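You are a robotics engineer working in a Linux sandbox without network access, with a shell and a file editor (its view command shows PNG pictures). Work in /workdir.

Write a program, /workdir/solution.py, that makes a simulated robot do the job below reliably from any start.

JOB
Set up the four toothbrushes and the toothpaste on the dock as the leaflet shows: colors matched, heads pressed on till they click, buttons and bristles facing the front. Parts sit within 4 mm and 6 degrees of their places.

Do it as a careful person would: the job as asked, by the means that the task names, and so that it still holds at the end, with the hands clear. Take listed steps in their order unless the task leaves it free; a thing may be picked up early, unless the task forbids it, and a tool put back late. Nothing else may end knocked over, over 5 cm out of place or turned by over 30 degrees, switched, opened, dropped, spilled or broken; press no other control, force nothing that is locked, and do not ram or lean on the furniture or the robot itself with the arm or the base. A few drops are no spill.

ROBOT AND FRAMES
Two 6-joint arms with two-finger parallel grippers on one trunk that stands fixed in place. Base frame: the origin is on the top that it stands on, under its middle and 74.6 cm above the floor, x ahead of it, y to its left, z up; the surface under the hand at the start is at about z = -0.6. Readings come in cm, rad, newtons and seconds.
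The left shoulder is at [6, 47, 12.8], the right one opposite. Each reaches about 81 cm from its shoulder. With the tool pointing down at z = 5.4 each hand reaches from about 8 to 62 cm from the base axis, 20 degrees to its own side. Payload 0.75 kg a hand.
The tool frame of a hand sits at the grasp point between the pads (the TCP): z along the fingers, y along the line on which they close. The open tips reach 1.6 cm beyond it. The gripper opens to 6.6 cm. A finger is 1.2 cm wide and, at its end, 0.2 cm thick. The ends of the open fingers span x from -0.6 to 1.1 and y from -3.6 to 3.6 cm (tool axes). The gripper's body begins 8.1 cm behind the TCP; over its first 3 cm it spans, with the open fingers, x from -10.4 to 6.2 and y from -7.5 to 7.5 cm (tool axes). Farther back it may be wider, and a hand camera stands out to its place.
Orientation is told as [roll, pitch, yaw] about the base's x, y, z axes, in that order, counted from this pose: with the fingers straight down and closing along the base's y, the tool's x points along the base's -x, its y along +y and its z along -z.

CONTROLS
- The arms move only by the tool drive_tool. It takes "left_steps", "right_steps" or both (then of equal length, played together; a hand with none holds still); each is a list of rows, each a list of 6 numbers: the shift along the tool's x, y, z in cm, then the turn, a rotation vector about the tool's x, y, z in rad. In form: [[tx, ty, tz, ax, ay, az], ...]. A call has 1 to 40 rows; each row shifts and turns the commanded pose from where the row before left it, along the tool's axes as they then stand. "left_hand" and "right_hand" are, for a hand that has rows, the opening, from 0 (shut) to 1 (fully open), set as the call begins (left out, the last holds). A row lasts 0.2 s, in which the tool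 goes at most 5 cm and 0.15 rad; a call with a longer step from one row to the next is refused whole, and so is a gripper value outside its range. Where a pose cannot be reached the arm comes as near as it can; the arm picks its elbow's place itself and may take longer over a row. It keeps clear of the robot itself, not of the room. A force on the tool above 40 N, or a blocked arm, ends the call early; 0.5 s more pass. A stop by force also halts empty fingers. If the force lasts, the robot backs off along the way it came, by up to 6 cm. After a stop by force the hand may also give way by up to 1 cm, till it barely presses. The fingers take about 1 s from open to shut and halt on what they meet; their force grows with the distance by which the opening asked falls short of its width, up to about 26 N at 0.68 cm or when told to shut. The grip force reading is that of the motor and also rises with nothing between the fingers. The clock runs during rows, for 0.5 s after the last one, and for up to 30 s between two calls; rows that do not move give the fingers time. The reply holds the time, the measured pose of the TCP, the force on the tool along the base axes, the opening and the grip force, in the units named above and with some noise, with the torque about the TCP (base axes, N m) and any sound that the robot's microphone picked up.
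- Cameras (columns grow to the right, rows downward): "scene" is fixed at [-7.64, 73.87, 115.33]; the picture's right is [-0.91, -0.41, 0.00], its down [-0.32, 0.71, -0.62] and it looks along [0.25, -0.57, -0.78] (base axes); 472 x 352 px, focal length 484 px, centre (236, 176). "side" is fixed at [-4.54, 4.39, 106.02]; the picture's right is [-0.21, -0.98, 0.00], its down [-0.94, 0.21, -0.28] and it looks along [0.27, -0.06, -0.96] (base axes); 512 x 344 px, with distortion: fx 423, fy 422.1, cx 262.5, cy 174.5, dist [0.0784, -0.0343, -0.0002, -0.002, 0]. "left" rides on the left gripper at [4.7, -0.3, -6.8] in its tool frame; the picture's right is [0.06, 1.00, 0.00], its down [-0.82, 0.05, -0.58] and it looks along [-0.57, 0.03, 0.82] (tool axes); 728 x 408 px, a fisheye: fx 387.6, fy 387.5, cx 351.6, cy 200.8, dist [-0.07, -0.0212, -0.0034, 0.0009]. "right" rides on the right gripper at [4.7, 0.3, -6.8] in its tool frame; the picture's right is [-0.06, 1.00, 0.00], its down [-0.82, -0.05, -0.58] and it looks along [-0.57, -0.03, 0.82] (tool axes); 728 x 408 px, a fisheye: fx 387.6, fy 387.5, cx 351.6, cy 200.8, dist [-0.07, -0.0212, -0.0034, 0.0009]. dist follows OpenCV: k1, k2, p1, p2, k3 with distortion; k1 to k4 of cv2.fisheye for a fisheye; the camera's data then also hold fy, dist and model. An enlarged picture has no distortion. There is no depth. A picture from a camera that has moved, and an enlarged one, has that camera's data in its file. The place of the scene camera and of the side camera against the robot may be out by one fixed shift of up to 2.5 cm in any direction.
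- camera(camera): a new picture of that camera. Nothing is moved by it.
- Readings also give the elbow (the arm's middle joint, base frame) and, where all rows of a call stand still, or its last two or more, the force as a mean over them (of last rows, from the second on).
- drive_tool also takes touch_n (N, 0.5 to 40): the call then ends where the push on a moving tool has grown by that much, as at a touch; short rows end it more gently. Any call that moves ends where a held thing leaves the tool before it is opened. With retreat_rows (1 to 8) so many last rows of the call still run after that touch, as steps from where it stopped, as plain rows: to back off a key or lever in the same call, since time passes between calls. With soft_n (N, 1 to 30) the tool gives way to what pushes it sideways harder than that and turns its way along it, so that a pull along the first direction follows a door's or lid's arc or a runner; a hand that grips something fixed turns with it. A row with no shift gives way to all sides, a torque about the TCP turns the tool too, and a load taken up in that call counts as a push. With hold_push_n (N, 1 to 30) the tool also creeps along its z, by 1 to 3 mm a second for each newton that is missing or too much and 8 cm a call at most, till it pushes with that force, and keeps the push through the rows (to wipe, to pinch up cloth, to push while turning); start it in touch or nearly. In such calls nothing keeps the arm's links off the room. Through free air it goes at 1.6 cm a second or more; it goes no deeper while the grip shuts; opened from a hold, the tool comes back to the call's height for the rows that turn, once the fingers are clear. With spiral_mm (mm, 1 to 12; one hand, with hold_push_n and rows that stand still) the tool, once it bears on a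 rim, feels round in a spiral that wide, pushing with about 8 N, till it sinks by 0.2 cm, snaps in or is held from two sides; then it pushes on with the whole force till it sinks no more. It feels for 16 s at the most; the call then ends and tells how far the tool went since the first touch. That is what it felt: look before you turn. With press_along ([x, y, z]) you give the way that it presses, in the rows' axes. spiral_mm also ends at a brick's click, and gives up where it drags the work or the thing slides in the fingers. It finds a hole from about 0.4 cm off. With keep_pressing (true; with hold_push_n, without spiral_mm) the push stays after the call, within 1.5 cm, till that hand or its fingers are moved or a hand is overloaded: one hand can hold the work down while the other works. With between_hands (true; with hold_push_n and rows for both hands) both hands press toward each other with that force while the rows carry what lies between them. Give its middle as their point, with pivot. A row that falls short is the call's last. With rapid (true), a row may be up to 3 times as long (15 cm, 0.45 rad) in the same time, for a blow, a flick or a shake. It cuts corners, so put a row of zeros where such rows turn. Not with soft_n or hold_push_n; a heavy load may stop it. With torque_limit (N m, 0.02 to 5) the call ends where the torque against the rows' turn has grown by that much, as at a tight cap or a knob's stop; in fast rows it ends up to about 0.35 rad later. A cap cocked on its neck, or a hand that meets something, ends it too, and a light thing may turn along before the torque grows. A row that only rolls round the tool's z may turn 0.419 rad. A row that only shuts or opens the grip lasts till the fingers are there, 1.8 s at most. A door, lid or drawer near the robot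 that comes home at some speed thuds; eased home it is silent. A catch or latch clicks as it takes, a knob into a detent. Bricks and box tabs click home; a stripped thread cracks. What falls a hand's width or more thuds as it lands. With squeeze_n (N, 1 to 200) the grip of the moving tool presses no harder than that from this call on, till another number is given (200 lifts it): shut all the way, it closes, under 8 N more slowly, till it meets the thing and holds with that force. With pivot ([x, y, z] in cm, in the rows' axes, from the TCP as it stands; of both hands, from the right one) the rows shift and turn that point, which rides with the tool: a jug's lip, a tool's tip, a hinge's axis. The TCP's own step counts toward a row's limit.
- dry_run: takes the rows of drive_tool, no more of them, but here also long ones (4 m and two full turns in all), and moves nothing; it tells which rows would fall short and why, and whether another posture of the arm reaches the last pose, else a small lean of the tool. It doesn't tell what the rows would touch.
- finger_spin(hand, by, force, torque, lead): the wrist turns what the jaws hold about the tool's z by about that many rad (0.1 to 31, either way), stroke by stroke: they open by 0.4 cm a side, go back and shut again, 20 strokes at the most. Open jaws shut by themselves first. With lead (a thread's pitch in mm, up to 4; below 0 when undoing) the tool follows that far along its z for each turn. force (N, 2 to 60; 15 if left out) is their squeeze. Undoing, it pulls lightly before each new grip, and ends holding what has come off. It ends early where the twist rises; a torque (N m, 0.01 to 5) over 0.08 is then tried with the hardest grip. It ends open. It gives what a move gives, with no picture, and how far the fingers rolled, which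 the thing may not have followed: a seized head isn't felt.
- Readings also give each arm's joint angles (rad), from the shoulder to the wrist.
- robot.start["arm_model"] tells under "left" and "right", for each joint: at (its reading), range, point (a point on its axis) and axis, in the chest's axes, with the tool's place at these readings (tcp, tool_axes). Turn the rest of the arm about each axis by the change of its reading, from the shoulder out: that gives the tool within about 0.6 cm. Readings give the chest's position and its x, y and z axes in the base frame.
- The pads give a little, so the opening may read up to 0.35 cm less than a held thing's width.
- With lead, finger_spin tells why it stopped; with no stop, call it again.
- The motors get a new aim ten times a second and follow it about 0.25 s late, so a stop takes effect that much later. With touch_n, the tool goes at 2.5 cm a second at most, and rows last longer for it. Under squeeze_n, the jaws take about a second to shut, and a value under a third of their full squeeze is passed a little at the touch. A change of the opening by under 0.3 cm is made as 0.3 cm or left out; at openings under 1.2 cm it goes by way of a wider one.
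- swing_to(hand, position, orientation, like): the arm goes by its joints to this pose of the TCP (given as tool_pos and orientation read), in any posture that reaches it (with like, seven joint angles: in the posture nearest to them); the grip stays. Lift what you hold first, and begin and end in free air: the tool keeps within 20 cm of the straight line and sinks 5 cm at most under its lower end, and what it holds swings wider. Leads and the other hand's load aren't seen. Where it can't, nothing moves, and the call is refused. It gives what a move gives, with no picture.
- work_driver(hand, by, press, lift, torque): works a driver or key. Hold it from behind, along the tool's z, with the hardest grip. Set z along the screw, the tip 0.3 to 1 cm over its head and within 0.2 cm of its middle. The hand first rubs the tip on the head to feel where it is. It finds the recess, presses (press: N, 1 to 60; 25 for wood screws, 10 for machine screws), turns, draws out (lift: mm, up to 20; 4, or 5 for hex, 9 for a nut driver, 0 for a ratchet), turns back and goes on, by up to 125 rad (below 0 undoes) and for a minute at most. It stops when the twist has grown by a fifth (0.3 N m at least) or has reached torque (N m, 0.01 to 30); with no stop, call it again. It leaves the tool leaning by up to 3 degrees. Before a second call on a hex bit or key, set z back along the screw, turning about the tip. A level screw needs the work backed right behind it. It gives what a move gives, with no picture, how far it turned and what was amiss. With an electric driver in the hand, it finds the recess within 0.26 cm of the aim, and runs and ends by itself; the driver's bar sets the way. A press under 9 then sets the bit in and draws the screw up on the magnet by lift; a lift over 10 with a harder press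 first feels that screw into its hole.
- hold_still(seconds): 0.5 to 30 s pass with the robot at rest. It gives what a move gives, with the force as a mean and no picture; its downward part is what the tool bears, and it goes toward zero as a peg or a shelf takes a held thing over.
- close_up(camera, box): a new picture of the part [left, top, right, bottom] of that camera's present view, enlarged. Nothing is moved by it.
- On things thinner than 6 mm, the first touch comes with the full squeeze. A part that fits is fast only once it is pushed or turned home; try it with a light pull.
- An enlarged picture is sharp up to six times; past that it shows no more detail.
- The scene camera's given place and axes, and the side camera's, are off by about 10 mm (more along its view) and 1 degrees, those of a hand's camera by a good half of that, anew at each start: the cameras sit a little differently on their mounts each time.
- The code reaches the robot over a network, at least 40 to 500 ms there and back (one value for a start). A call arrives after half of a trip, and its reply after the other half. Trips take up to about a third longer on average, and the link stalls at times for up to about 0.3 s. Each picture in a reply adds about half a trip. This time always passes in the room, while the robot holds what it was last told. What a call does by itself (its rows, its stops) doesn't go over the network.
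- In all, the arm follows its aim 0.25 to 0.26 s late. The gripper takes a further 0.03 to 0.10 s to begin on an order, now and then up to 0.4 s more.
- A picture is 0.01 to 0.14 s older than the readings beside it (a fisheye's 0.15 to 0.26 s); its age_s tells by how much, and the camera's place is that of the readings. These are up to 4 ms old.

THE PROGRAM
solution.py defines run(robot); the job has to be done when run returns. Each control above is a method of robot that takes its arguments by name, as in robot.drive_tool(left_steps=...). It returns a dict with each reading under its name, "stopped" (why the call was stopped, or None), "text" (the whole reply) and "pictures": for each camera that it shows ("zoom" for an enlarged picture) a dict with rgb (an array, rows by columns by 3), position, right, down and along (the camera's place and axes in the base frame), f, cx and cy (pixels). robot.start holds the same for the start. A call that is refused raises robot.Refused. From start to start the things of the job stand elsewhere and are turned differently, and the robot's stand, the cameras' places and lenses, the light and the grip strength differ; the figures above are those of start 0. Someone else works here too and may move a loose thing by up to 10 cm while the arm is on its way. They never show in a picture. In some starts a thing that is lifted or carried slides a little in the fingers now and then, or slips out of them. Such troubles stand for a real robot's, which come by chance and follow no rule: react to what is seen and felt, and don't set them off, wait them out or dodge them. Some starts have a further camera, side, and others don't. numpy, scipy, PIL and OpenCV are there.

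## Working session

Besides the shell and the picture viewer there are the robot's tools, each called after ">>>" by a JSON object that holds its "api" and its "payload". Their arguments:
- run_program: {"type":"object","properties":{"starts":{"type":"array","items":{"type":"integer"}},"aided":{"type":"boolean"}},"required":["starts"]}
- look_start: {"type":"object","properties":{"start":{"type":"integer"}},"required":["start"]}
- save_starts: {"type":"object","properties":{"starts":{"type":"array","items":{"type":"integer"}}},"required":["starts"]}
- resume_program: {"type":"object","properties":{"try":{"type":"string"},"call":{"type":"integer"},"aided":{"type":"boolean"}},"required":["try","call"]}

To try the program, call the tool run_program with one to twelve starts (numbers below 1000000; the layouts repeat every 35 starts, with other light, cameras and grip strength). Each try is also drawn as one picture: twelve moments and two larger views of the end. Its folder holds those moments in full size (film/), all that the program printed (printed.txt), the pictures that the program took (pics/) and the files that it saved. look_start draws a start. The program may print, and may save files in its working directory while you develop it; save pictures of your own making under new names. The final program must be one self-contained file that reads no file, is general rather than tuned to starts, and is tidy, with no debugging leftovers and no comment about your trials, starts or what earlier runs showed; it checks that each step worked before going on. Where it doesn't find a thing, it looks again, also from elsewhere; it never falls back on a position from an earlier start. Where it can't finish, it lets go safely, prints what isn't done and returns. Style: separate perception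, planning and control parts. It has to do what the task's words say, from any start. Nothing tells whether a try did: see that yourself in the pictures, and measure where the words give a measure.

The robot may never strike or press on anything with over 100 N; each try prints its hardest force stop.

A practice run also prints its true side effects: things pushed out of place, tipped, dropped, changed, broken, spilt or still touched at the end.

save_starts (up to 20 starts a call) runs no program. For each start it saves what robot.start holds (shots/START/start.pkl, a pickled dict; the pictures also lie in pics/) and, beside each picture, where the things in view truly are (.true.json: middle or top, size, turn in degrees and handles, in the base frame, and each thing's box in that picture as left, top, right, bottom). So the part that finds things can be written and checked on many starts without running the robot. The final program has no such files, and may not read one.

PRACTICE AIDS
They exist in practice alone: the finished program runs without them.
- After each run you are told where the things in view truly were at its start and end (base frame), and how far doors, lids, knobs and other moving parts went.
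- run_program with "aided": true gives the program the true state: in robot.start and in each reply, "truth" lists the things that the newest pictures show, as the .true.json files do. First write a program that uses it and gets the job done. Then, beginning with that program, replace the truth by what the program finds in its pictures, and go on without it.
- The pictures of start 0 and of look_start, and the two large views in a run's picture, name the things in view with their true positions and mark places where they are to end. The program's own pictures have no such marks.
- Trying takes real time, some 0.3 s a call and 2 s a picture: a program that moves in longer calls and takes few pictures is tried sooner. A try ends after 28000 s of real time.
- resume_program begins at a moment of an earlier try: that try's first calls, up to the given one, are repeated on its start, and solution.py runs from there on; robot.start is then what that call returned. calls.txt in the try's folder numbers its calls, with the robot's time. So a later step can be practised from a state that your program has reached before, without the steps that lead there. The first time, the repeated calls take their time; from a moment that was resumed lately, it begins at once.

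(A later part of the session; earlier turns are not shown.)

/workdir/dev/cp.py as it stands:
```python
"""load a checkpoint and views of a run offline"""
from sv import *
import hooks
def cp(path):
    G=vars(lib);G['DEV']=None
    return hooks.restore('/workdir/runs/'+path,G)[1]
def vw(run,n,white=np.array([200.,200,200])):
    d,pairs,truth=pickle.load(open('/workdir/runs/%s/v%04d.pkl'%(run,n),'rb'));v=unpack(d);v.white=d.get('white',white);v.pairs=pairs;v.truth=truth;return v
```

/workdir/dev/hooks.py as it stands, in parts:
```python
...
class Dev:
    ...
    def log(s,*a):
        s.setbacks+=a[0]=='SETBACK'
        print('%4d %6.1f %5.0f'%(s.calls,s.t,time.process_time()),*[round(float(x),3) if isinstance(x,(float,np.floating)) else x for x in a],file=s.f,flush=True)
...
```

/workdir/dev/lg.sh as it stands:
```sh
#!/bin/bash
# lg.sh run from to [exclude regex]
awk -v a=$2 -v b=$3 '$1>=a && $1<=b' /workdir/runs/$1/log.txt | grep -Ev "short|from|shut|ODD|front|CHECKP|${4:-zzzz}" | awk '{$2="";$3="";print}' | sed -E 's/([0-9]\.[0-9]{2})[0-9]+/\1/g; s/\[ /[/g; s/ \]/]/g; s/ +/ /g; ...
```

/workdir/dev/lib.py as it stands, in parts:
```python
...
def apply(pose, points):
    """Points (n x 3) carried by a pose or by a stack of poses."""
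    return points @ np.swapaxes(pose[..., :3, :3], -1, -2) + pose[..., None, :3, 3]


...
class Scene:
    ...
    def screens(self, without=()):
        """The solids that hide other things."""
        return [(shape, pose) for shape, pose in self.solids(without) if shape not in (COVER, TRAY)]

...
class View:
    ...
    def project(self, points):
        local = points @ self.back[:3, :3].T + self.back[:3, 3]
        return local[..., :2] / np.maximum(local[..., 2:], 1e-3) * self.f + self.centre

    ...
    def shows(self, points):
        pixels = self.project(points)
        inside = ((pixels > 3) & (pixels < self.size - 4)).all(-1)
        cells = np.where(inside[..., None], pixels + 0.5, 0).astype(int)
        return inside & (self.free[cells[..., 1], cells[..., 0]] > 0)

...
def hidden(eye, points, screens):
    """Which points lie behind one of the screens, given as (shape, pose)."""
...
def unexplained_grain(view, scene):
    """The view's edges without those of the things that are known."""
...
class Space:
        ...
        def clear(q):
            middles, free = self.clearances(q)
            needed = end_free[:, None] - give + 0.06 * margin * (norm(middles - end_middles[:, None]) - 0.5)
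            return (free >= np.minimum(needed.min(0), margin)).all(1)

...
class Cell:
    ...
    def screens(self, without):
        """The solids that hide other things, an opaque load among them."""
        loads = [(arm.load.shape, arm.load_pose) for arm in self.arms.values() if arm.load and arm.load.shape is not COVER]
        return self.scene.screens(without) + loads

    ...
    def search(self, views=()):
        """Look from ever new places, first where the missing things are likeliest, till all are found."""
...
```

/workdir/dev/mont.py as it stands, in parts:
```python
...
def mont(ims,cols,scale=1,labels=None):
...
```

```bash
cd /workdir; bash dev/lg.sh 042_start22 754 812 | head -70; ls runs/042_start22 | grep -E "^v0(7[7-9]|8[0-1])..*jpg" | tr '\n' ' '
```

```text
756 hold .93 .35 .91 [.02 -.04 .03 -.00 -.01 -.02] | T [-. -.02 -.2] tilt 94
756 PUT pink head True -110.0 hold 3.43 flipped 9.32 [1.43 .91 .85 -1.36 1.61 -1.35]
759 hold .83 .36 .91 [.01 -.00 .01 -. -.00 -.00] | T [-.28 -.17 -.04] tilt 1 dyaw 3.1
759 seat .69 1.0 [-.06 .03 .03] tilt .5 eye [-5.87 -.06 14.95]
761 hold .78 .36 .91 [.01 -. . -. -.00 -.] | T [-.19 -.07 -.08] tilt 2 dyaw 2.9
763 hold .88 .36 .91 [.05 .00 -.01 -. -.01 -.00] | T [-.26 -.1 -.15] tilt 2 dyaw 2.7
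763 seat .66 .58 [.03 -.00 -.05] tilt .5 eye [-7.00 .74 11.52]
763 over [.1 -.00 .03] [.02 .01 .]
765 hold .90 .36 .91 [-.01 .00 .00 . .00 .00] | T [-.18 -.06 -.1] tilt 2 dyaw 2.7
765 seat .65 .60 [. .00 -.04] tilt .5 eye [-6.92 .72 11.54]
765 over [-.02 .03 .03] [.02 .01 .]
767 hold .85 .36 .91 [.01 .00 -.04 . .01 .00] | T [-.12 -.11 -.05] tilt 2 dyaw 2.7
767 down 1.71 [.04 -.04 1.94] tilt .3 [-.8, 1.6, 2.8]
769 hold .89 .37 .91 [-.01 -.00 -.01 . .00 .00] | T [-.09 -.1 -.06] tilt 2 dyaw 2.7
769 down 1.71 [.05 -.05 1.75] tilt .7 [-.2, 2.0, 4.4]
771 hold .87 .35 .91 [.00 .00 -.01 . .00 .] | T [-.08 -.11 -.1] tilt 2 dyaw 2.7
771 down 1.65 [.05 -.05 1.58] tilt .8 [-2.7, -9.5, 3.9]
774 refit pink handle .92 .07 [.01 .05 .14] tilt 2.1 | T [-.27 -.03 -.17] tilt 0 dyaw .9
774 refit pink head .89 1.0 [.05 -.02 -.13] tilt .3 | T [-.23 -.05 .03] tilt 2 dyaw 2.9
775 refit pink handle .85 .48 [.08 .05 -.00] tilt .2 | T [-.1 -.07 -.03] tilt 0 dyaw .9
777 refit pink head .78 1.0 [.02 -. -.02] tilt .4 | T [-.24 -.05 .05] tilt 2 dyaw 2.9
777 fine 2.25 | T [-.24 -.05 .05] tilt 2 dyaw .7
777 skew -107.74 handle -.98 True True z 1.45
777 TWIST pink head left 107.74 40.0 rise .12 z 1.45 pitch 59.63 [-1.12 .22 1.47 .42 1.12 -.95]
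780 refit pink head .85 1.0 [-.02 -.04 .09] tilt .7 | T [-.22 .02 -.04] tilt 2 dyaw .7
782 at [-.02 -.07 -.04 -.00 -.00 .00]
784 turned [-.60 .20 .68 .01 .01 .]
787 refit pink handle .91 .14 [.01 -.01 .02] tilt .0 | T [-.09 -.04 -.05] tilt 0 dyaw .9
787 refit pink head .26 1.0 [.01 -.01 -.01] tilt .5
790 refit pink handle .84 .56 [-.01 -.11 .06] tilt .3 | T [-.09 .04 -.09] tilt 0 dyaw .9
792 seat .80 1.0 [-.00 .07 -.06] tilt .4 eye [-18.78 1.06 14.16]
792 on seat pink head .31 1.0 (array([.30, -.03, 1.48, .00, -.02, .]), '') elev 29
v0771_hold.jpg v0774_refit.jpg v0775_refit.jpg v0777_refit.jpg v0780_refit.jpg v0787_refit.jpg v0790_refit.jpg v0792_hold.jpg v0792_refit.jpg v0794_search.jpg v0796_search.jpg v0798_search.jpg v0800_search.jpg v0802_search.jpg v0804_search.jpg v0806_search.jpg v0808_search.jpg v0810_search.jpg v0814_search.jpg v0816_refit.jpg v0818_hold.jpg v0818_refit.jpg 
```

```bash
cd /workdir; awk '$1>=778 && $1<=787' runs/042_start22/log.txt | cut -c1-160; sed -n 782,786p runs/042_start22/calls.txt; python3 dev/mont.py view/a.png 3 0.6 runs/042_start22/v0780*.jpg runs/042_start22/v0787*.jpg runs/042_start22/v0794*.jpg runs/042_start22/v0796*.jpg runs/042_start22/v0798*.jpg runs/042_start22/v0800*.jpg; cat src/50_paths.py
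```

```text
 778 1390.7    92     short right 1.0 [ 3 -2  2 -2 -2  0] [-1 -1  1  1 -1  1] [-0.    0.02 -0.02]
 779 1394.9    92     short left 1 [-9 -4  4 -3  3 -7] [-1  1  1  1 -1 -1] [-0.44 -0.04 -0.01]
 780 1394.9    92   refit pink head 0.851 1.0 [-0.022 -0.045  0.093] tilt 0.7 | T [-0.22  0.02 -0.04] tilt 2 dyaw 0.7
 781 1398.1    92     short left 0.3 [ -8  -5   9   0   1 -11] [ 1  1 -1 -1 -1  1] [-0.44 -0.02 -0.07]
 782 1401.6    92   at [-0.027 -0.075 -0.049 -0.007 -0.004  0.005]
 783 1403.0    92   shut 0.96 29.1
 784 1406.5    93     short left 0.6 [ -7   0  14 -11   0  -8] [-1  1 -1  1  1 -1] [-0.57 -0.05 -0.56]
 784 1406.5    93   turned [-0.602  0.203  0.685  0.011  0.011  0.   ]
 785 1407.7    93 ODD drive_tool ['heard: thud']
 786 1409.8    93     short left 0.5 [ -7  -7  13  -6  -2 -11] [-1  1 -1  1  1 -1] [-0.44 -0.   -0.08]
 787 1409.8    93   refit pink handle 0.91 0.142 [ 0.011 -0.019  0.025] tilt 0.0 | T [-0.09 -0.04 -0.05] tilt 0 dyaw 0.9
 787 1409.8    93   refit pink head 0.269 1.0 [ 0.018 -0.013 -0.016] tilt 0.5 
782 1401.6 s drive_tool
783 1403.0 s drive_tool
784 1406.5 s drive_tool
785 1407.7 s drive_tool
786 1409.8 s drive_tool
# ======================================================================================
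# Planning
# ======================================================================================

class Space:
    """The room that one arm has among the solids, its hand and load being covered by the given balls."""

    FAR = 3.0
    JOINT_REACH = np.array([45, 45, 35, 25, 25, 22])

    def __init__(self, kinematics, solids, balls, floor):
        self.kinematics, self.balls, self.floor = kinematics, balls, floor
        self.solids = [(shape, inverse(pose)) for shape, pose in solids]

    def clearances(self, q):
        """Middles of the balls that cover the arm, and the free distance round each, for joint angles (n x 6)."""
        elbow, wrist, tool = self.kinematics.links(q)
        shoulder, elbow, wrist = self.kinematics.base[:3, 3], elbow[:, None, :3, 3], wrist[:, None, :3, 3]
        shares = np.array([[0], [0.18], [0.36], [0.54], [0.72]])
        links = np.hstack([elbow + shares[:-1] * (shoulder - elbow), elbow + shares[1:] * (wrist - elbow)])
        hand = apply(tool, self.balls[:, :3])
        middles, radii = np.hstack([hand, links]), np.r_[self.balls[:, 3], np.full(links.shape[1], 3.5)]
        free = np.hstack([hand[..., 2] - self.floor, links[..., 2]])
        for shape, back in self.solids:
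            free = np.minimum(free, shape.distance(middles @ back[:3, :3].T + back[:3, 3], self.FAR + 4))
        squares = (hand * hand).sum(2)[:, :, None] + (links * links).sum(2)[:, None] - 2 * hand @ links.swapaxes(1, 2)
        from_links = np.sqrt(np.abs(squares.min(2))) - 3.5 + 9 * (self.balls[:, 2] < -13)
        as_read = inverse(self.kinematics.base) @ self.kinematics.tool(q - self.kinematics.offsets)
        from_foot = GUARDED.distance(apply(as_read, self.balls[:, :3]), self.FAR + 5) - 1.15
        free[:, :len(self.balls)] = np.min([free[:, :len(self.balls)], from_links, from_foot], 0)
        return middles, np.minimum(free - radii, self.FAR)

    def room(self, q):
        """The least free distance for each row of joint angles; -1 where they are out of range."""
        result = np.full(len(q), -1.0)
        usable = in_range(q)
        if usable.any():
            result[usable] = self.clearances(q[usable])[1].min(1)
        return result

    def length(self, first, last):
        return norm((last - first) * self.JOINT_REACH)

    def waypoints(self, q, count):
        """Random postures near q that are lifted or drawn back from it."""
        tool = self.kinematics.tool(q)
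        size = RANDOM.uniform(2, 22, (count, 1))
        away = RANDOM.normal([0, 0, 1], 0.1 + count / 150, (count, 3)) - RANDOM.uniform(0, 0.9, (count, 1)) * tool[:3, 2]
        tucked = q + size / 22 * (np.r_[q[0], -0.5, 1.2, q[3:]] - q + RANDOM.normal(0, 0.2, (count, 6)))
        return np.vstack([self.kinematics.angles(shift(size * unit(away)) @ tool), tucked])

    def path(self, start, goal):
        """Joint angles, from start to goal, between which the arm can go straight and keep clear."""
        end_middles, end_free = self.clearances(np.array([start, goal]))

        def clear(q):
            middles, free = self.clearances(q)
            needed = end_free[:, None] - give + 0.06 * margin * (norm(middles - end_middles[:, None]) - 0.5)
            return (free >= np.minimum(needed.min(0), margin)).all(1)

        # Each round tries more waypoints, with less margin in the open and more give where the ends are cramped.
        for count, margin, give in ((8, 2.8, 0.1), (20, 2.4, 0.1), (40, 1.6, 0.1), (60, 0.9, 0.15), (60, 0.9, 0.9)):
            nodes = np.vstack([self.waypoints(q, count) for q in (start, goal, (start + goal) / 2)])
            nodes = nodes[in_range(nodes)]
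            nodes = np.vstack([start, goal, nodes[clear(nodes)]])
            lengths = self.length(nodes[:, None], nodes) + 6
            checked, tolls = np.zeros(lengths.shape, bool), np.zeros(len(nodes))
            for _ in range(40 + 4 * count):
                before = dijkstra(lengths + tolls, indices=1, return_predecessors=True)[1]
                if before[0] < 0:
                    break
                route = [0]
                while route[-1] != 1:
                    route.append(before[route[-1]])
                for a, b in zip(route, route[1:]):
                    if not checked[a, b] and not clear(np.linspace(nodes[a], nodes[b], int(lengths[a, b]))).all():
                        lengths[a, b] = lengths[b, a] = np.inf
                        tolls[[a, b]] += count / 3
                        break
                    checked[a, b] = True
                else:
                    return nodes[route]
        raise Setback('no clear path')


def in_range(q):
    """Whether the joints are within their ranges, with the wrist well ahead of the arm's own axis."""
    reach = UPPER_ARM[0] * np.cos(q[..., 1]) + UPPER_ARM[2] * np.sin(q[..., 1]) + FOREARM * np.sin(q[..., 1] + q[..., 2])
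    return ((q > JOINT_LOW) & (q < JOINT_HIGH)).all(-1) & (reach > 7)


def vantages(space, targets, distances, elevations):
    """Random postures with room round the arm, from which its camera looks roughly at one of the targets."""
    found, count = np.zeros((0, 6)), 1500
    for stretch in (1, 1, 1.2, 1.5):
        camera = (shift(RANDOM.choice(targets, count)) @ turn(2, RANDOM.uniform(-np.pi, np.pi, count))
                  @ turn(0, np.pi / 2 + RANDOM.uniform(*elevations, count) * DEG) @ turn(2, RANDOM.normal(0, 0.45, count))
                  @ shift(on_axis(-stretch * RANDOM.uniform(*distances, count)))
                  @ turn(0, RANDOM.normal(-0.12, 0.15, count)) @ turn(1, RANDOM.normal(0, 0.2, count)))
        q = space.kinematics.angles(camera @ inverse(space.kinematics.mount))
        found = np.vstack([found, q[space.room(q) > 2]])
        if len(found) > 150 / stretch ** 4:
            break
    return found


def stand_offs(space, q):
    """Random postures near q, with room round the arm, that keep a load nearly as upright."""
    count = 900
    moves = shift(RANDOM.normal([0, 0, 1], [10, 10, 3], (count, 3)) * RANDOM.uniform(0.3, 1.1, (count, 1)))
    q = space.kinematics.angles(moves @ space.kinematics.tool(q) @ turn(1, RANDOM.uniform(-0.15, 0.15, count)))
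    return q[space.room(q) > 1.5]


def sharpness(points, eye):
    """How well a camera makes out things at these points, from 0 to 1."""
    return np.minimum(1, 40 / norm(points - eye)) ** 3


def cheapest(costs):
    """The index of the least cost."""
    if not np.isfinite(costs).any():
        raise Setback('no posture serves')
    return np.unravel_index(np.argmin(costs), costs.shape)
```

View /workdir/view/a.png

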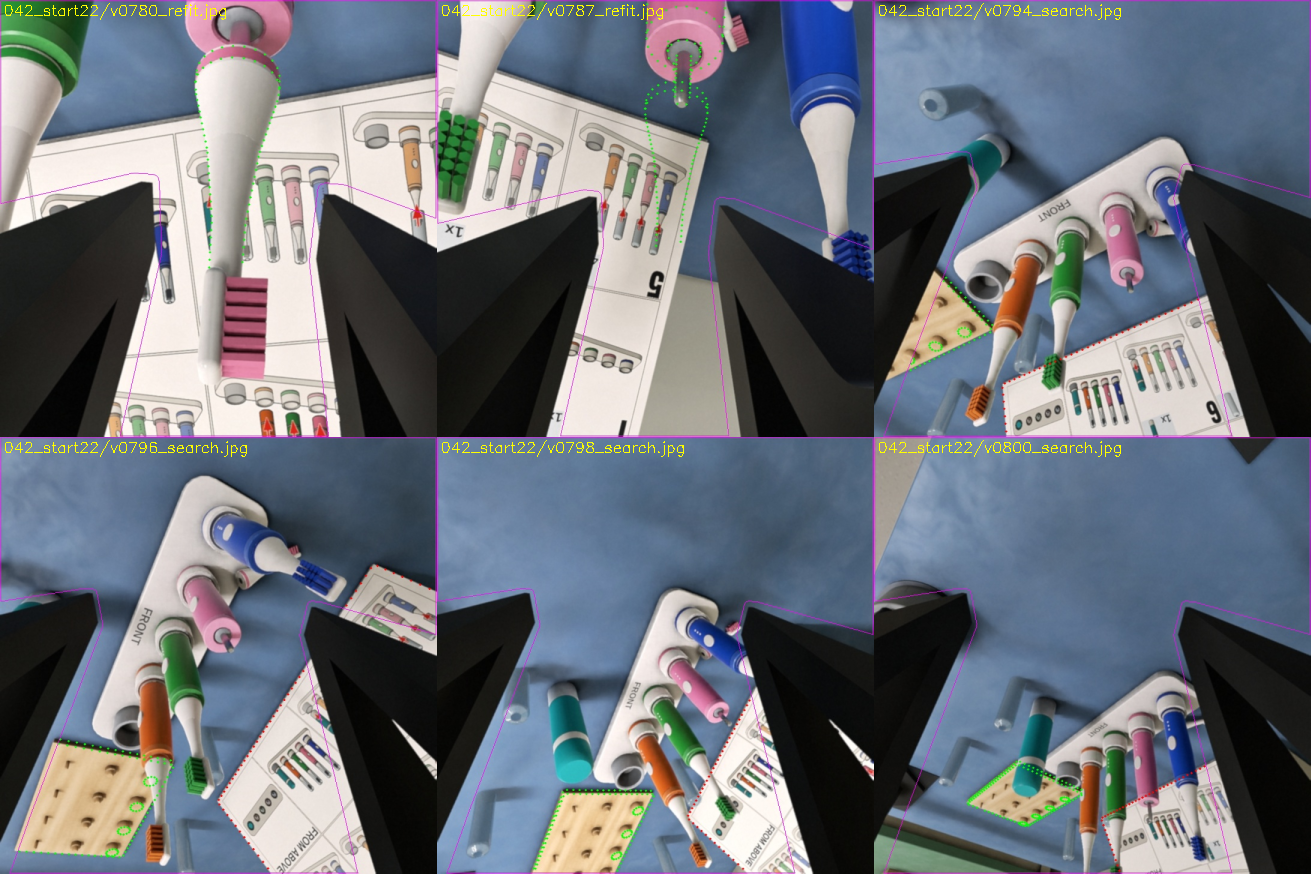

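```bash
cd /workdir; grep -E "short left|ODD|FORCED" runs/042_start22/log.txt | awk '$1>195 && $1<790' | grep -v "right hand" | cut -c1-120 | tail -50
```

```text
 237  438.3    36 ODD drive_tool ['heard: thud']
 239  445.3    36     short left 1.0 [ 4  3 -1 -8  4  7] [ 1 -1 -1  1  1 -1] [ 0.02 -0.08 -0.05]
 244  460.0    37     short left 1 [-4 -4  3  0 -1 -1] [ 1  1  1  1  1 -1] [-0.05 -0.06 -0.02]
 248  465.3    37     short left 1 [-2 -1  3  4 -2 -3] [-1  1 -1 -1 -1  1] [-0.04  0.05 -0.07]
 252  471.6    38     short left 1 [ 0 -1  0  2  2  2] [ 1  1  1 -1 -1 -1] [-0.04  0.03  0.03]
 254  474.7    38     short left 0.3 [ 0  1  0 -1  1  5] [-1  1  1 -1 -1  1] [-0.01 -0.01 -0.01]
 256  478.3    38 ODD drive_tool ['stopped in row 7 (left hand): the held thing left the tool; the commanded pose is now
 258  482.6    38     short left 1 [ 2  5  4 -3 -5  4] [-1 -1 -1  1  1 -1] [ 0.07 -0.11 -0.22]
 262  488.9    39     short left 1 [ 0  4 -3  2  5 -4] [ 1  1 -1 -1  1 -1] [ 0.03  0.02 -0.04]
 265  492.3    40     short left 1 [ 4  2  1 -1 -2  0] [ 1 -1  1 -1 -1 -1] [ 0.02  0.06 -0.09]
 269  497.3    40     short left 1 [ 0  0  2  0 -1  0] [ 1  1 -1 -1  1  1] [-0.05 -0.   -0.05]
 271  500.5    40     short left 0.3 [ 2  7 -4 -2  6  2] [-1  1  1 -1 -1  1] [ 0.   -0.01 -0.05]
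 273  504.0    40     short left 0.3 [ 0  0 -1 -2  2 -3] [-1 -1 -1  1  1 -1] [-0.01 -0.05  0.03]
 276  514.4    40     short left 0.8 [ 0 -2  2 -2 -2 -2] [-1  1 -1 -1  1  1] [-0.02 -0.04  0.04]
 278  517.1    40     short left 0.8 [ 1 -1  2 -7  2  1] [-1  1 -1 -1 -1 -1] [-0.04 -0.03  0.13]
 280  519.4    41     short left 0.2 [ 0 -3  3 -2  0  1] [-1  1  1  1 -1  1] [-0.07 -0.    0.09]
 289  531.7    41     short left 0.5 [ 2  4 -1  0  1  2] [ 1  1 -1  1  1 -1] [ 0.03  0.06 -0.12]
 291  534.4    41     short left 1 [-3 -4  9  3 -7  3] [ 1 -1  1  1  1 -1] [-0.15 -0.04 -0.13]
 293  541.0    42     short left 1.0 [-1 -1  3 -5 -1 -1] [ 1 -1  1  1 -1 -1] [-0.03 -0.11 -0.08]
 299  560.2    42     short left 1 [-4 -2 -1  2 -4 -3] [-1  1  1  1 -1 -1] [-0.07 -0.17  0.15]
 301  563.4    42     short left 0.3 [-1  0  2  5 -2 -7] [ 1  1 -1  1 -1  1] [ 0.03  0.03 -0.04]
 303  573.5    42     short left 0.6 [-1  2 -3  1  1 14] [-1  1 -1  1  1  1] [ 0.04 -0.05 -0.02]
 305  577.0    42     short left 0.5 [ 1 -1  1  0  0 -4] [ 1  1 -1  1  1  1] [0.02 0.06 0.  ]
 307  583.6    43     short left 1.0 [-2 -4  1 -2  4 -5] [ 1 -1  1  1 -1 -1] [-0.17 -0.08 -0.  ]
 321  616.8    44 FORCED DROP blue ring
 502  931.2    70     short left 1 [-1  0 -8  1  1 -3] [-1  1  1  1 -1 -1] [ 0.02 -0.15  0.29]
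 504  934.4    70     short left 0.3 [ 3 -2  3 -4 -1  3] [ 1  1 -1 -1 -1  1] [-0.    0.11 -0.05]
 506  937.0    70     short left 0.6 [-1  2 -2  3  2 -3] [ 1 -1  1 -1 -1  1] [ 0.02 -0.01 -0.01]
 513  946.5    70 ODD drive_tool ['heard: snap']
 516  951.1    70     short left 0.5 [-1  0  3 -1 -2 -2] [-1 -1 -1  0  1 -1] [-0.06 -0.02 -0.09]
 518  953.5    71     short left 1 [ 2  1  0 -3 -1  0] [-1  1  1  1  1 -1] [ 0.02  0.01 -0.08]
 520  956.2    71     short left 1 [ 0 -4  8  2 -4 -3] [ 1 -1 -1 -1  1  1] [ 0.    0.09 -0.07]
 522  960.6    71     short left 1.0 [ 8 -2  1 -5  2  4] [ 1 -1  1 -1  1  1] [-0.09  0.06 -0.02]
 565 1034.3    75     short left 1 [-6 -3  2 -3  0 -4] [-1  1  1  1 -1 -1] [-0.33 -0.05  0.06]
 567 1037.4    75     short left 1 [ 0 -6  8 -3 -3  3] [ 1  1 -1 -1  1 -1] [-0.11  0.12  0.02]
 569 1041.5    75     short left 1 [-2 -6  6 -2 -5 -6] [ 1  1  1 -1  1  1] [-0.15  0.01  0.09]
 571 1044.7    75     short left 0.3 [-2 -8 19 -8 -1  0] [-1  1 -1 -1 -1 -1] [-0.43  0.19 -0.28]
 574 1051.2    75     short left 0.6 [-4 -2  3 -3  4 -3] [-1 -1  1  1 -1 -1] [-0.32 -0.04 -0.02]
 579 1058.1    75 ODD drive_tool ['heard: snap']
 582 1063.2    75     short left 0.5 [-1 -4  6 -6  0 -2] [ 1 -1  1 -1  1  1] [-0.22  0.03 -0.01]
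 584 1066.2    76     short left 1 [-7 -1  4  2  4 -8] [-1  1 -1  1  1 -1] [-0.3   0.04 -0.06]
 586 1069.6    76     short left 1 [ -1  -9  19  -6 -10  -3] [ 1 -1 -1 -1  1 -1] [-0.18  0.08 -0.19]
 588 1074.4    76     short left 1.0 [ 22  -7   7 -15   4  14] [ 1 -1  1 -1  1  1] [-0.24  0.15 -0.15]
 665 1198.2    82 ODD drive_tool ['heard: snap']
 779 1394.9    92     short left 1 [-9 -4  4 -3  3 -7] [-1  1  1  1 -1 -1] [-0.44 -0.04 -0.01]
 781 1398.1    92     short left 0.3 [ -8  -5   9   0   1 -11] [ 1  1 -1 -1 -1  1] [-0.44 -0.02 -0.07]
 784 1406.5    93     short left 0.6 [ -7   0  14 -11   0  -8] [-1  1 -1  1  1 -1] [-0.57 -0.05 -0.56]
 785 1407.7    93 ODD drive_tool ['heard: thud']
 786 1409.8    93     short left 0.5 [ -7  -7  13  -6  -2 -11] [-1  1 -1  1  1 -1] [-0.44 -0.   -0.08]
 788 1414.8    93     short left 1 [ -5 -10  18  -4  -9  -6] [ 1 -1  1 -1 -1  1] [-0.37  0.04 -0.1 ]
```

```bash
cd /workdir/dev; cat > t.py <<'E'
import re,glob,numpy as np
for r in ['039_start13','039_start30','039_start42','040_start10','042_start20','042_start24','042_start22']:
    L=open('/workdir/runs/%s/log.txt'%r).read().split('\n');seg={'left':[],'right':[]};out=[]
    def flush(tag):
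        out.append(' '.join('%s%d%s'%(s[0],len(v),np.median(v,0).round(2)) for s,v in seg.items() if len(v)>5)+tag)
        for v in seg.values(): v.clear()
    for l in L:
        if ' short ' in l: seg[l.split()[4]].append([float(x) for x in l.split('[')[-1].strip(' ]').split()])
        m=re.search(r'ODD.*stopped in row \d+ \((\w+) hand\): the (\w+)',l)
        if m: flush(' |%s %s|'%(m[1][0],m[2][0]))
    flush('');print(r,re.sub(' +',' ',' '.join(out)))
E
python3 t.py
cat > t2.py <<'E'
from cp import *
c=cp('042_start22/cp0675.pkl');P=apply(c.W,np.array([[39.9,10.6,1.3]]));ims=[];R=[]
for f in sorted(glob.glob('/workdir/runs/042_start22/v*_search.jpg')):
    n=int(f.split('/v')[-1][:4])
    if n<790: continue
    v=vw('042_start22',n);pts=P+np.outer(np.linspace(-3,3,7),[0,1,0])
    vis=(v.shows(pts)&~hidden(v.eye,pts,c.scene.screens())).mean()
    if vis>0.7:
        u=v.project(P)[0].astype(int);g=(np.abs(unexplained_grain(v,c.scene))>0)[...,None]*0.5+0.5
        im=np.pad((v.rgb[...,::-1]*g).astype(np.uint8),((100,100),(100,100),(0,0)))[u[1]:u[1]+200,u[0]:u[0]+200];ims.append(im);R.append(n)
print(R);cv2.imwrite('/workdir/view/a.png',mont(ims[:21],7,1,R))
E
python3 t2.py
```

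```text
039_start13 l94[ 0.01 -0.02 0.04] r100[-0.02 -0.02 0. ] |r h| l72[ 0.12 -0.04 0.12] r129[-0.01 0. -0.02]
039_start30 l87[-0.01 0.02 -0.01] r113[-0.01 0.02 -0.03] |r f| |r f| |r f| |r f| |r f| |r f| |r f| |r f| |r f| 
039_start42 l31[-0.03 0.02 0.01] r32[ 0.02 0.01 -0. ] |r h| l153[-0.04 0.05 0.17] r206[0.02 0.02 0.03]
040_start10 l124[-0.04 0. -0.02] r76[ 0.03 -0.04 -0. ] |l h| l135[ 0.02 -0.02 0.03] r172[-0.19 -0. -0.15]
042_start20 l205[ 0.03 0.03 -0.01] r138[-0.02 -0.01 0.02] |l f| |l f| l124[-0.01 -0.01 -0.02] r39[-0.14 -0.16 -0.02]
042_start24 l51[ 0.03 -0.02 0.01] r25[-0.02 0.01 -0.02] |l h| l159[-0.03 0.02 -0.03] r150[ 0.01 -0.02 0.02] |r h| r9[-0.02 0.07 -0.02] |r h| l62[-0.08 0.08 -0.18] r45[-0.03 0.07 -0.01]
042_start22 l63[0.02 0.01 0.04] r30[-0.01 -0.02 -0.01] |l h| l24[ 0. -0.01 -0.04] r60[-0.04 0.02 0. ] |r f| l9[-0.24 0.04 -0.02] r13[0.02 0. 0.03] |r f| |r f| r22[0.01 0.01 0. ] |r f| |r f| |r f| |r f| |r f| l90[-0.33 0.09 -0.22] r101[ 0.04 0. -0.05]
[802, 806, 810, 826, 851, 857, 864, 892, 910, 923, 935, 945, 958, 1000, 1010, 1016, 1020, 1029, 1062, 1093]
```

View /workdir/view/a.png

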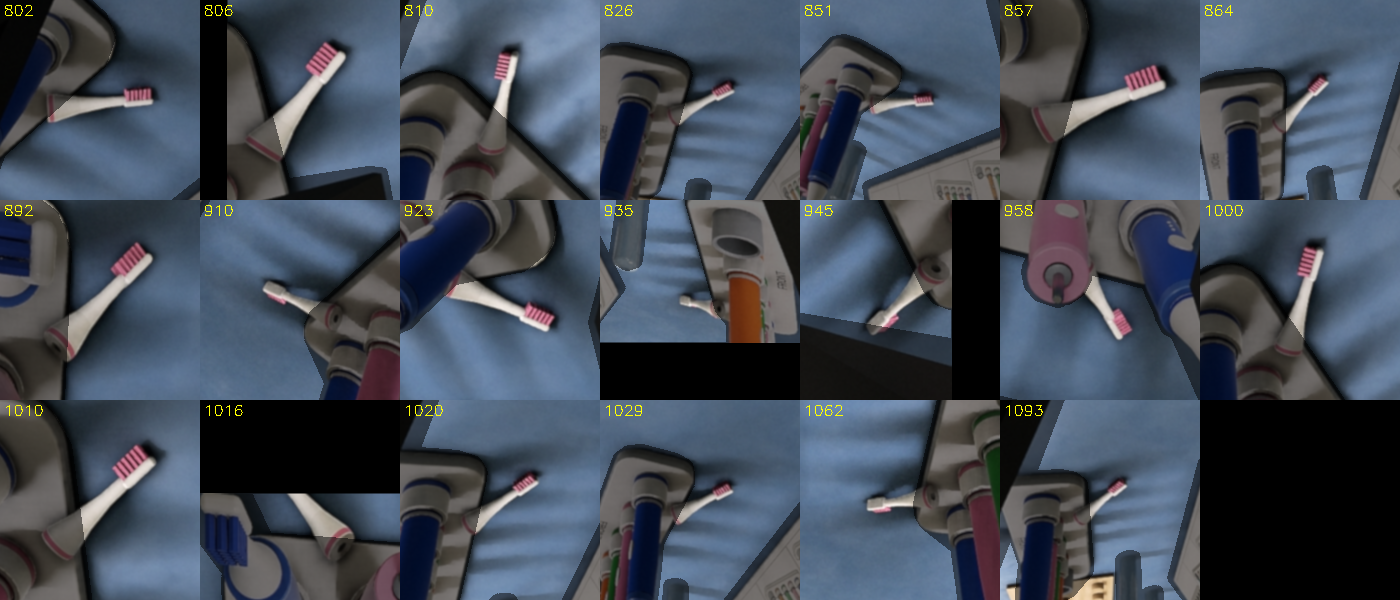

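```bash
cd /workdir; cp -r src /tmp/src_before_045; cat src/10_shapes.py | sed -n 1,145p
```

```text
# ======================================================================================
# Models of the things
# ======================================================================================

class Shape:
    """A thing's build: solids that block, hide and cast outlines, fixed edges such as rims, and probes,
    each two points on the thing and two beside it, by which it is told from its surroundings."""

    def __init__(self, name, detail=np.inf):
        self.name = name
        self.detail = detail              # pixels per cm beyond which its edges look too soft
        self.probes = np.zeros((0, 4, 3))
        self.cones = np.zeros((0, 6))     # x, y, z0, r0, z1, r1
        self.boxes = np.zeros((0, 2, 3))  # low corner, high corner
        self.flanks = np.zeros((0, 6))    # x, y, z, r, dr/dz, weight
        self.marks = np.zeros((0, 7))     # point, tangent, weight

    def lathe(self, profile, step, weight=1.0, at=(0, 0)):
        """Add a solid of revolution, given as (z, r) pairs."""
        for (z0, r0), (z1, r1) in zip(profile, profile[1:]):
            self.cones = np.vstack([self.cones, [*at, z0, r0, z1, r1]])
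            count = round((z1 - z0) / step)
            slope = (r1 - r0) / (z1 - z0)
            for z in z0 + (np.arange(count) + 0.5) * (z1 - z0) / max(count, 1):
                self.flanks = np.vstack([self.flanks, [*at, z, r0 + slope * (z - z0), slope, weight]])
        return self

    def box(self, low, high):
        self.boxes = np.concatenate([self.boxes, [[low, high]]])
        return self

    def loop(self, points, weight=1.0):
        """Add a smooth closed edge through the points."""
        tangents = unit(np.roll(points, -1, 0) - np.roll(points, 1, 0))
        self.marks = np.vstack([self.marks, np.c_[points, tangents, np.full(len(points), weight)]])
        return self

    def rim(self, z, r, count, weight=1.0, at=(0, 0)):
        angles = (np.arange(count) + 0.5) * 2 * np.pi / count
        return self.loop(np.c_[at[0] + r * np.cos(angles), at[1] + r * np.sin(angles), np.full(count, z)], weight)

    def line(self, corners, step, weight=1.0):
        """Add straight edges from corner to corner."""
        corners = np.array(corners, float)
        for a, b in zip(corners, corners[1:]):
            count = max(1, round(norm(b - a) / step))
            for share in (np.arange(count) + 0.5) / count:
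                self.marks = np.vstack([self.marks, [*(a + share * (b - a)), *unit(b - a), weight]])
        return self

    def mount(self, other, height):
        """Add another shape, standing on this one's axis."""
        self.cones = np.vstack([self.cones, other.cones + [0, 0, height, 0, height, 0]])
        self.boxes = np.vstack([self.boxes, other.boxes + [0, 0, height]])
        self.flanks = np.vstack([self.flanks, other.flanks + [0, 0, height, 0, 0, 0]])
        self.marks = np.vstack([self.marks, other.marks + [0, 0, height, 0, 0, 0, 0]])
        return self

    def probe(self, middles, inner, outer, way=(1, 0, 0)):
        """Add probes across the thing."""
        reach = np.outer([inner, -inner, outer, -outer], way)
        self.probes = np.concatenate([self.probes, np.array(middles, float)[:, None] + reach])
        return self

    @cached_property
    def bounds(self):
        x, y, z0, r0, z1, r1 = self.cones.T
        r = np.maximum(r0, r1)
        corners = np.vstack([np.c_[x - r, y - r, z0], np.c_[x + r, y + r, z1], self.boxes.reshape(-1, 3)])
        return np.array([corners.min(0), corners.max(0)])

    @property
    def height(self):
        return self.bounds[1, 2]

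    @property
    def corners(self):
        return box_corners(*self.bounds)

    @cached_property
    def hull(self):
        """Points whose convex hull covers the solids."""
        x, y, z, r = np.vstack([self.cones[:, :4], self.cones[:, [0, 1, 4, 5]]]).T[..., None]
        angles = np.arange(12) * np.pi / 6
        rims = np.stack(np.broadcast_arrays(x + r * np.cos(angles), y + r * np.sin(angles), z), -1)
        return np.vstack([rims.reshape(-1, 3)] + [box_corners(*box) for box in self.boxes])

    def stance(self, pose):
        """The pose, shifted to rest on the origin."""
        return shift(-np.r_[apply(pose, self.bounds).mean(0)[:2], apply(pose, self.hull)[:, 2].min()]) @ pose

    def radius(self, z):
        return np.interp(z, self.cones[:, [2, 4]].ravel(), self.cones[:, [3, 5]].ravel())

    def distance(self, points, far):
        """Distance of points from the solids, up to `far`."""
        near = ((points > self.bounds[0] - far) & (points < self.bounds[1] + far)).all(-1)
        p = points[near][:, None]
        x, y, z0, r0, z1, r1 = self.cones.T
        z = np.clip(p[..., 2], z0, z1)
        outward = np.hypot(p[..., 0] - x, p[..., 1] - y) - r0 - (r1 - r0) * (z - z0) / (z1 - z0)
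        result = np.full(points.shape[:-1], float(far))
        result[near] = np.hstack([np.hypot(np.maximum(outward, 0), p[..., 2] - z),
                                  norm(p - np.clip(p, self.boxes[:, 0], self.boxes[:, 1]))]).min(1, initial=far)
        return result

    def edges(self, eye):
        """All edge samples (point, tangent, weight) for an eye in the shape's frame, hidden or not."""
        x, y, z, r, slope, weight = self.flanks.T
        toward = np.arctan2(eye[1] - y, eye[0] - x)
        cosine = (r + slope * (eye[2] - z)) / (np.hypot(eye[0] - x, eye[1] - y) + 1e-9)
        samples = [self.marks]
        for side in (1, -1):
            angle = toward + side * np.arccos(np.clip(cosine, -1, 1))
            c, s = np.cos(angle), np.sin(angle)
            samples.append(np.stack([x + r * c, y + r * s, z, slope * c, slope * s, np.ones_like(z),
                                     weight * (np.abs(cosine) < 0.95)], 1))
        return np.vstack(samples)

    def outline(self, eye):
        """The edge samples that the shape itself does not hide, weighted by how long they look."""
        samples = self.edges(eye)
        samples[:, 6] *= norm(np.cross(unit(samples[:, :3] - eye), samples[:, 3:6]))
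        return samples[(samples[:, 6] > 0) & ~self.hides(eye, samples[:, :3], -0.015)]

    def hides(self, eye, points, margin):
        """Which points lie behind the solids, grown by the margin."""
        ray = eye - points + 1e-9
        hidden = np.zeros(len(points), bool)
        if len(self.cones):
            x, y, z0, r0, z1, r1 = self.cones.T
            slope = (r1 - r0) / (z1 - z0)
            (px, py, pz), (dx, dy, dz) = points.T[..., None], ray.T[..., None]
            ta, tb = (z0 - margin - pz) / dz, (z1 + margin - pz) / dz
            first, last = np.maximum(np.minimum(ta, tb), 0), np.minimum(np.maximum(ta, tb), 1)
            radius, growth = r0 + margin + slope * (pz - z0), slope * dz
            a = dx * dx + dy * dy - growth * growth
            b = (px - x) * dx + (py - y) * dy - radius * growth
            c = (px - x) ** 2 + (py - y) ** 2 - radius * radius
            for t in (first, last, np.clip(-b / (a + 1e-12), first, last)):
                hidden |= ((first < last) & ((a * t + 2 * b) * t + c < 0)).any(1)
        for low, high in self.boxes:
            ta, tb = (low - margin - points) / ray, (high + margin - points) / ray
            hidden |= np.maximum(np.minimum(ta, tb).max(1), 0) < np.minimum(np.maximum(ta, tb).min(1), 1)
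        return hidden
```

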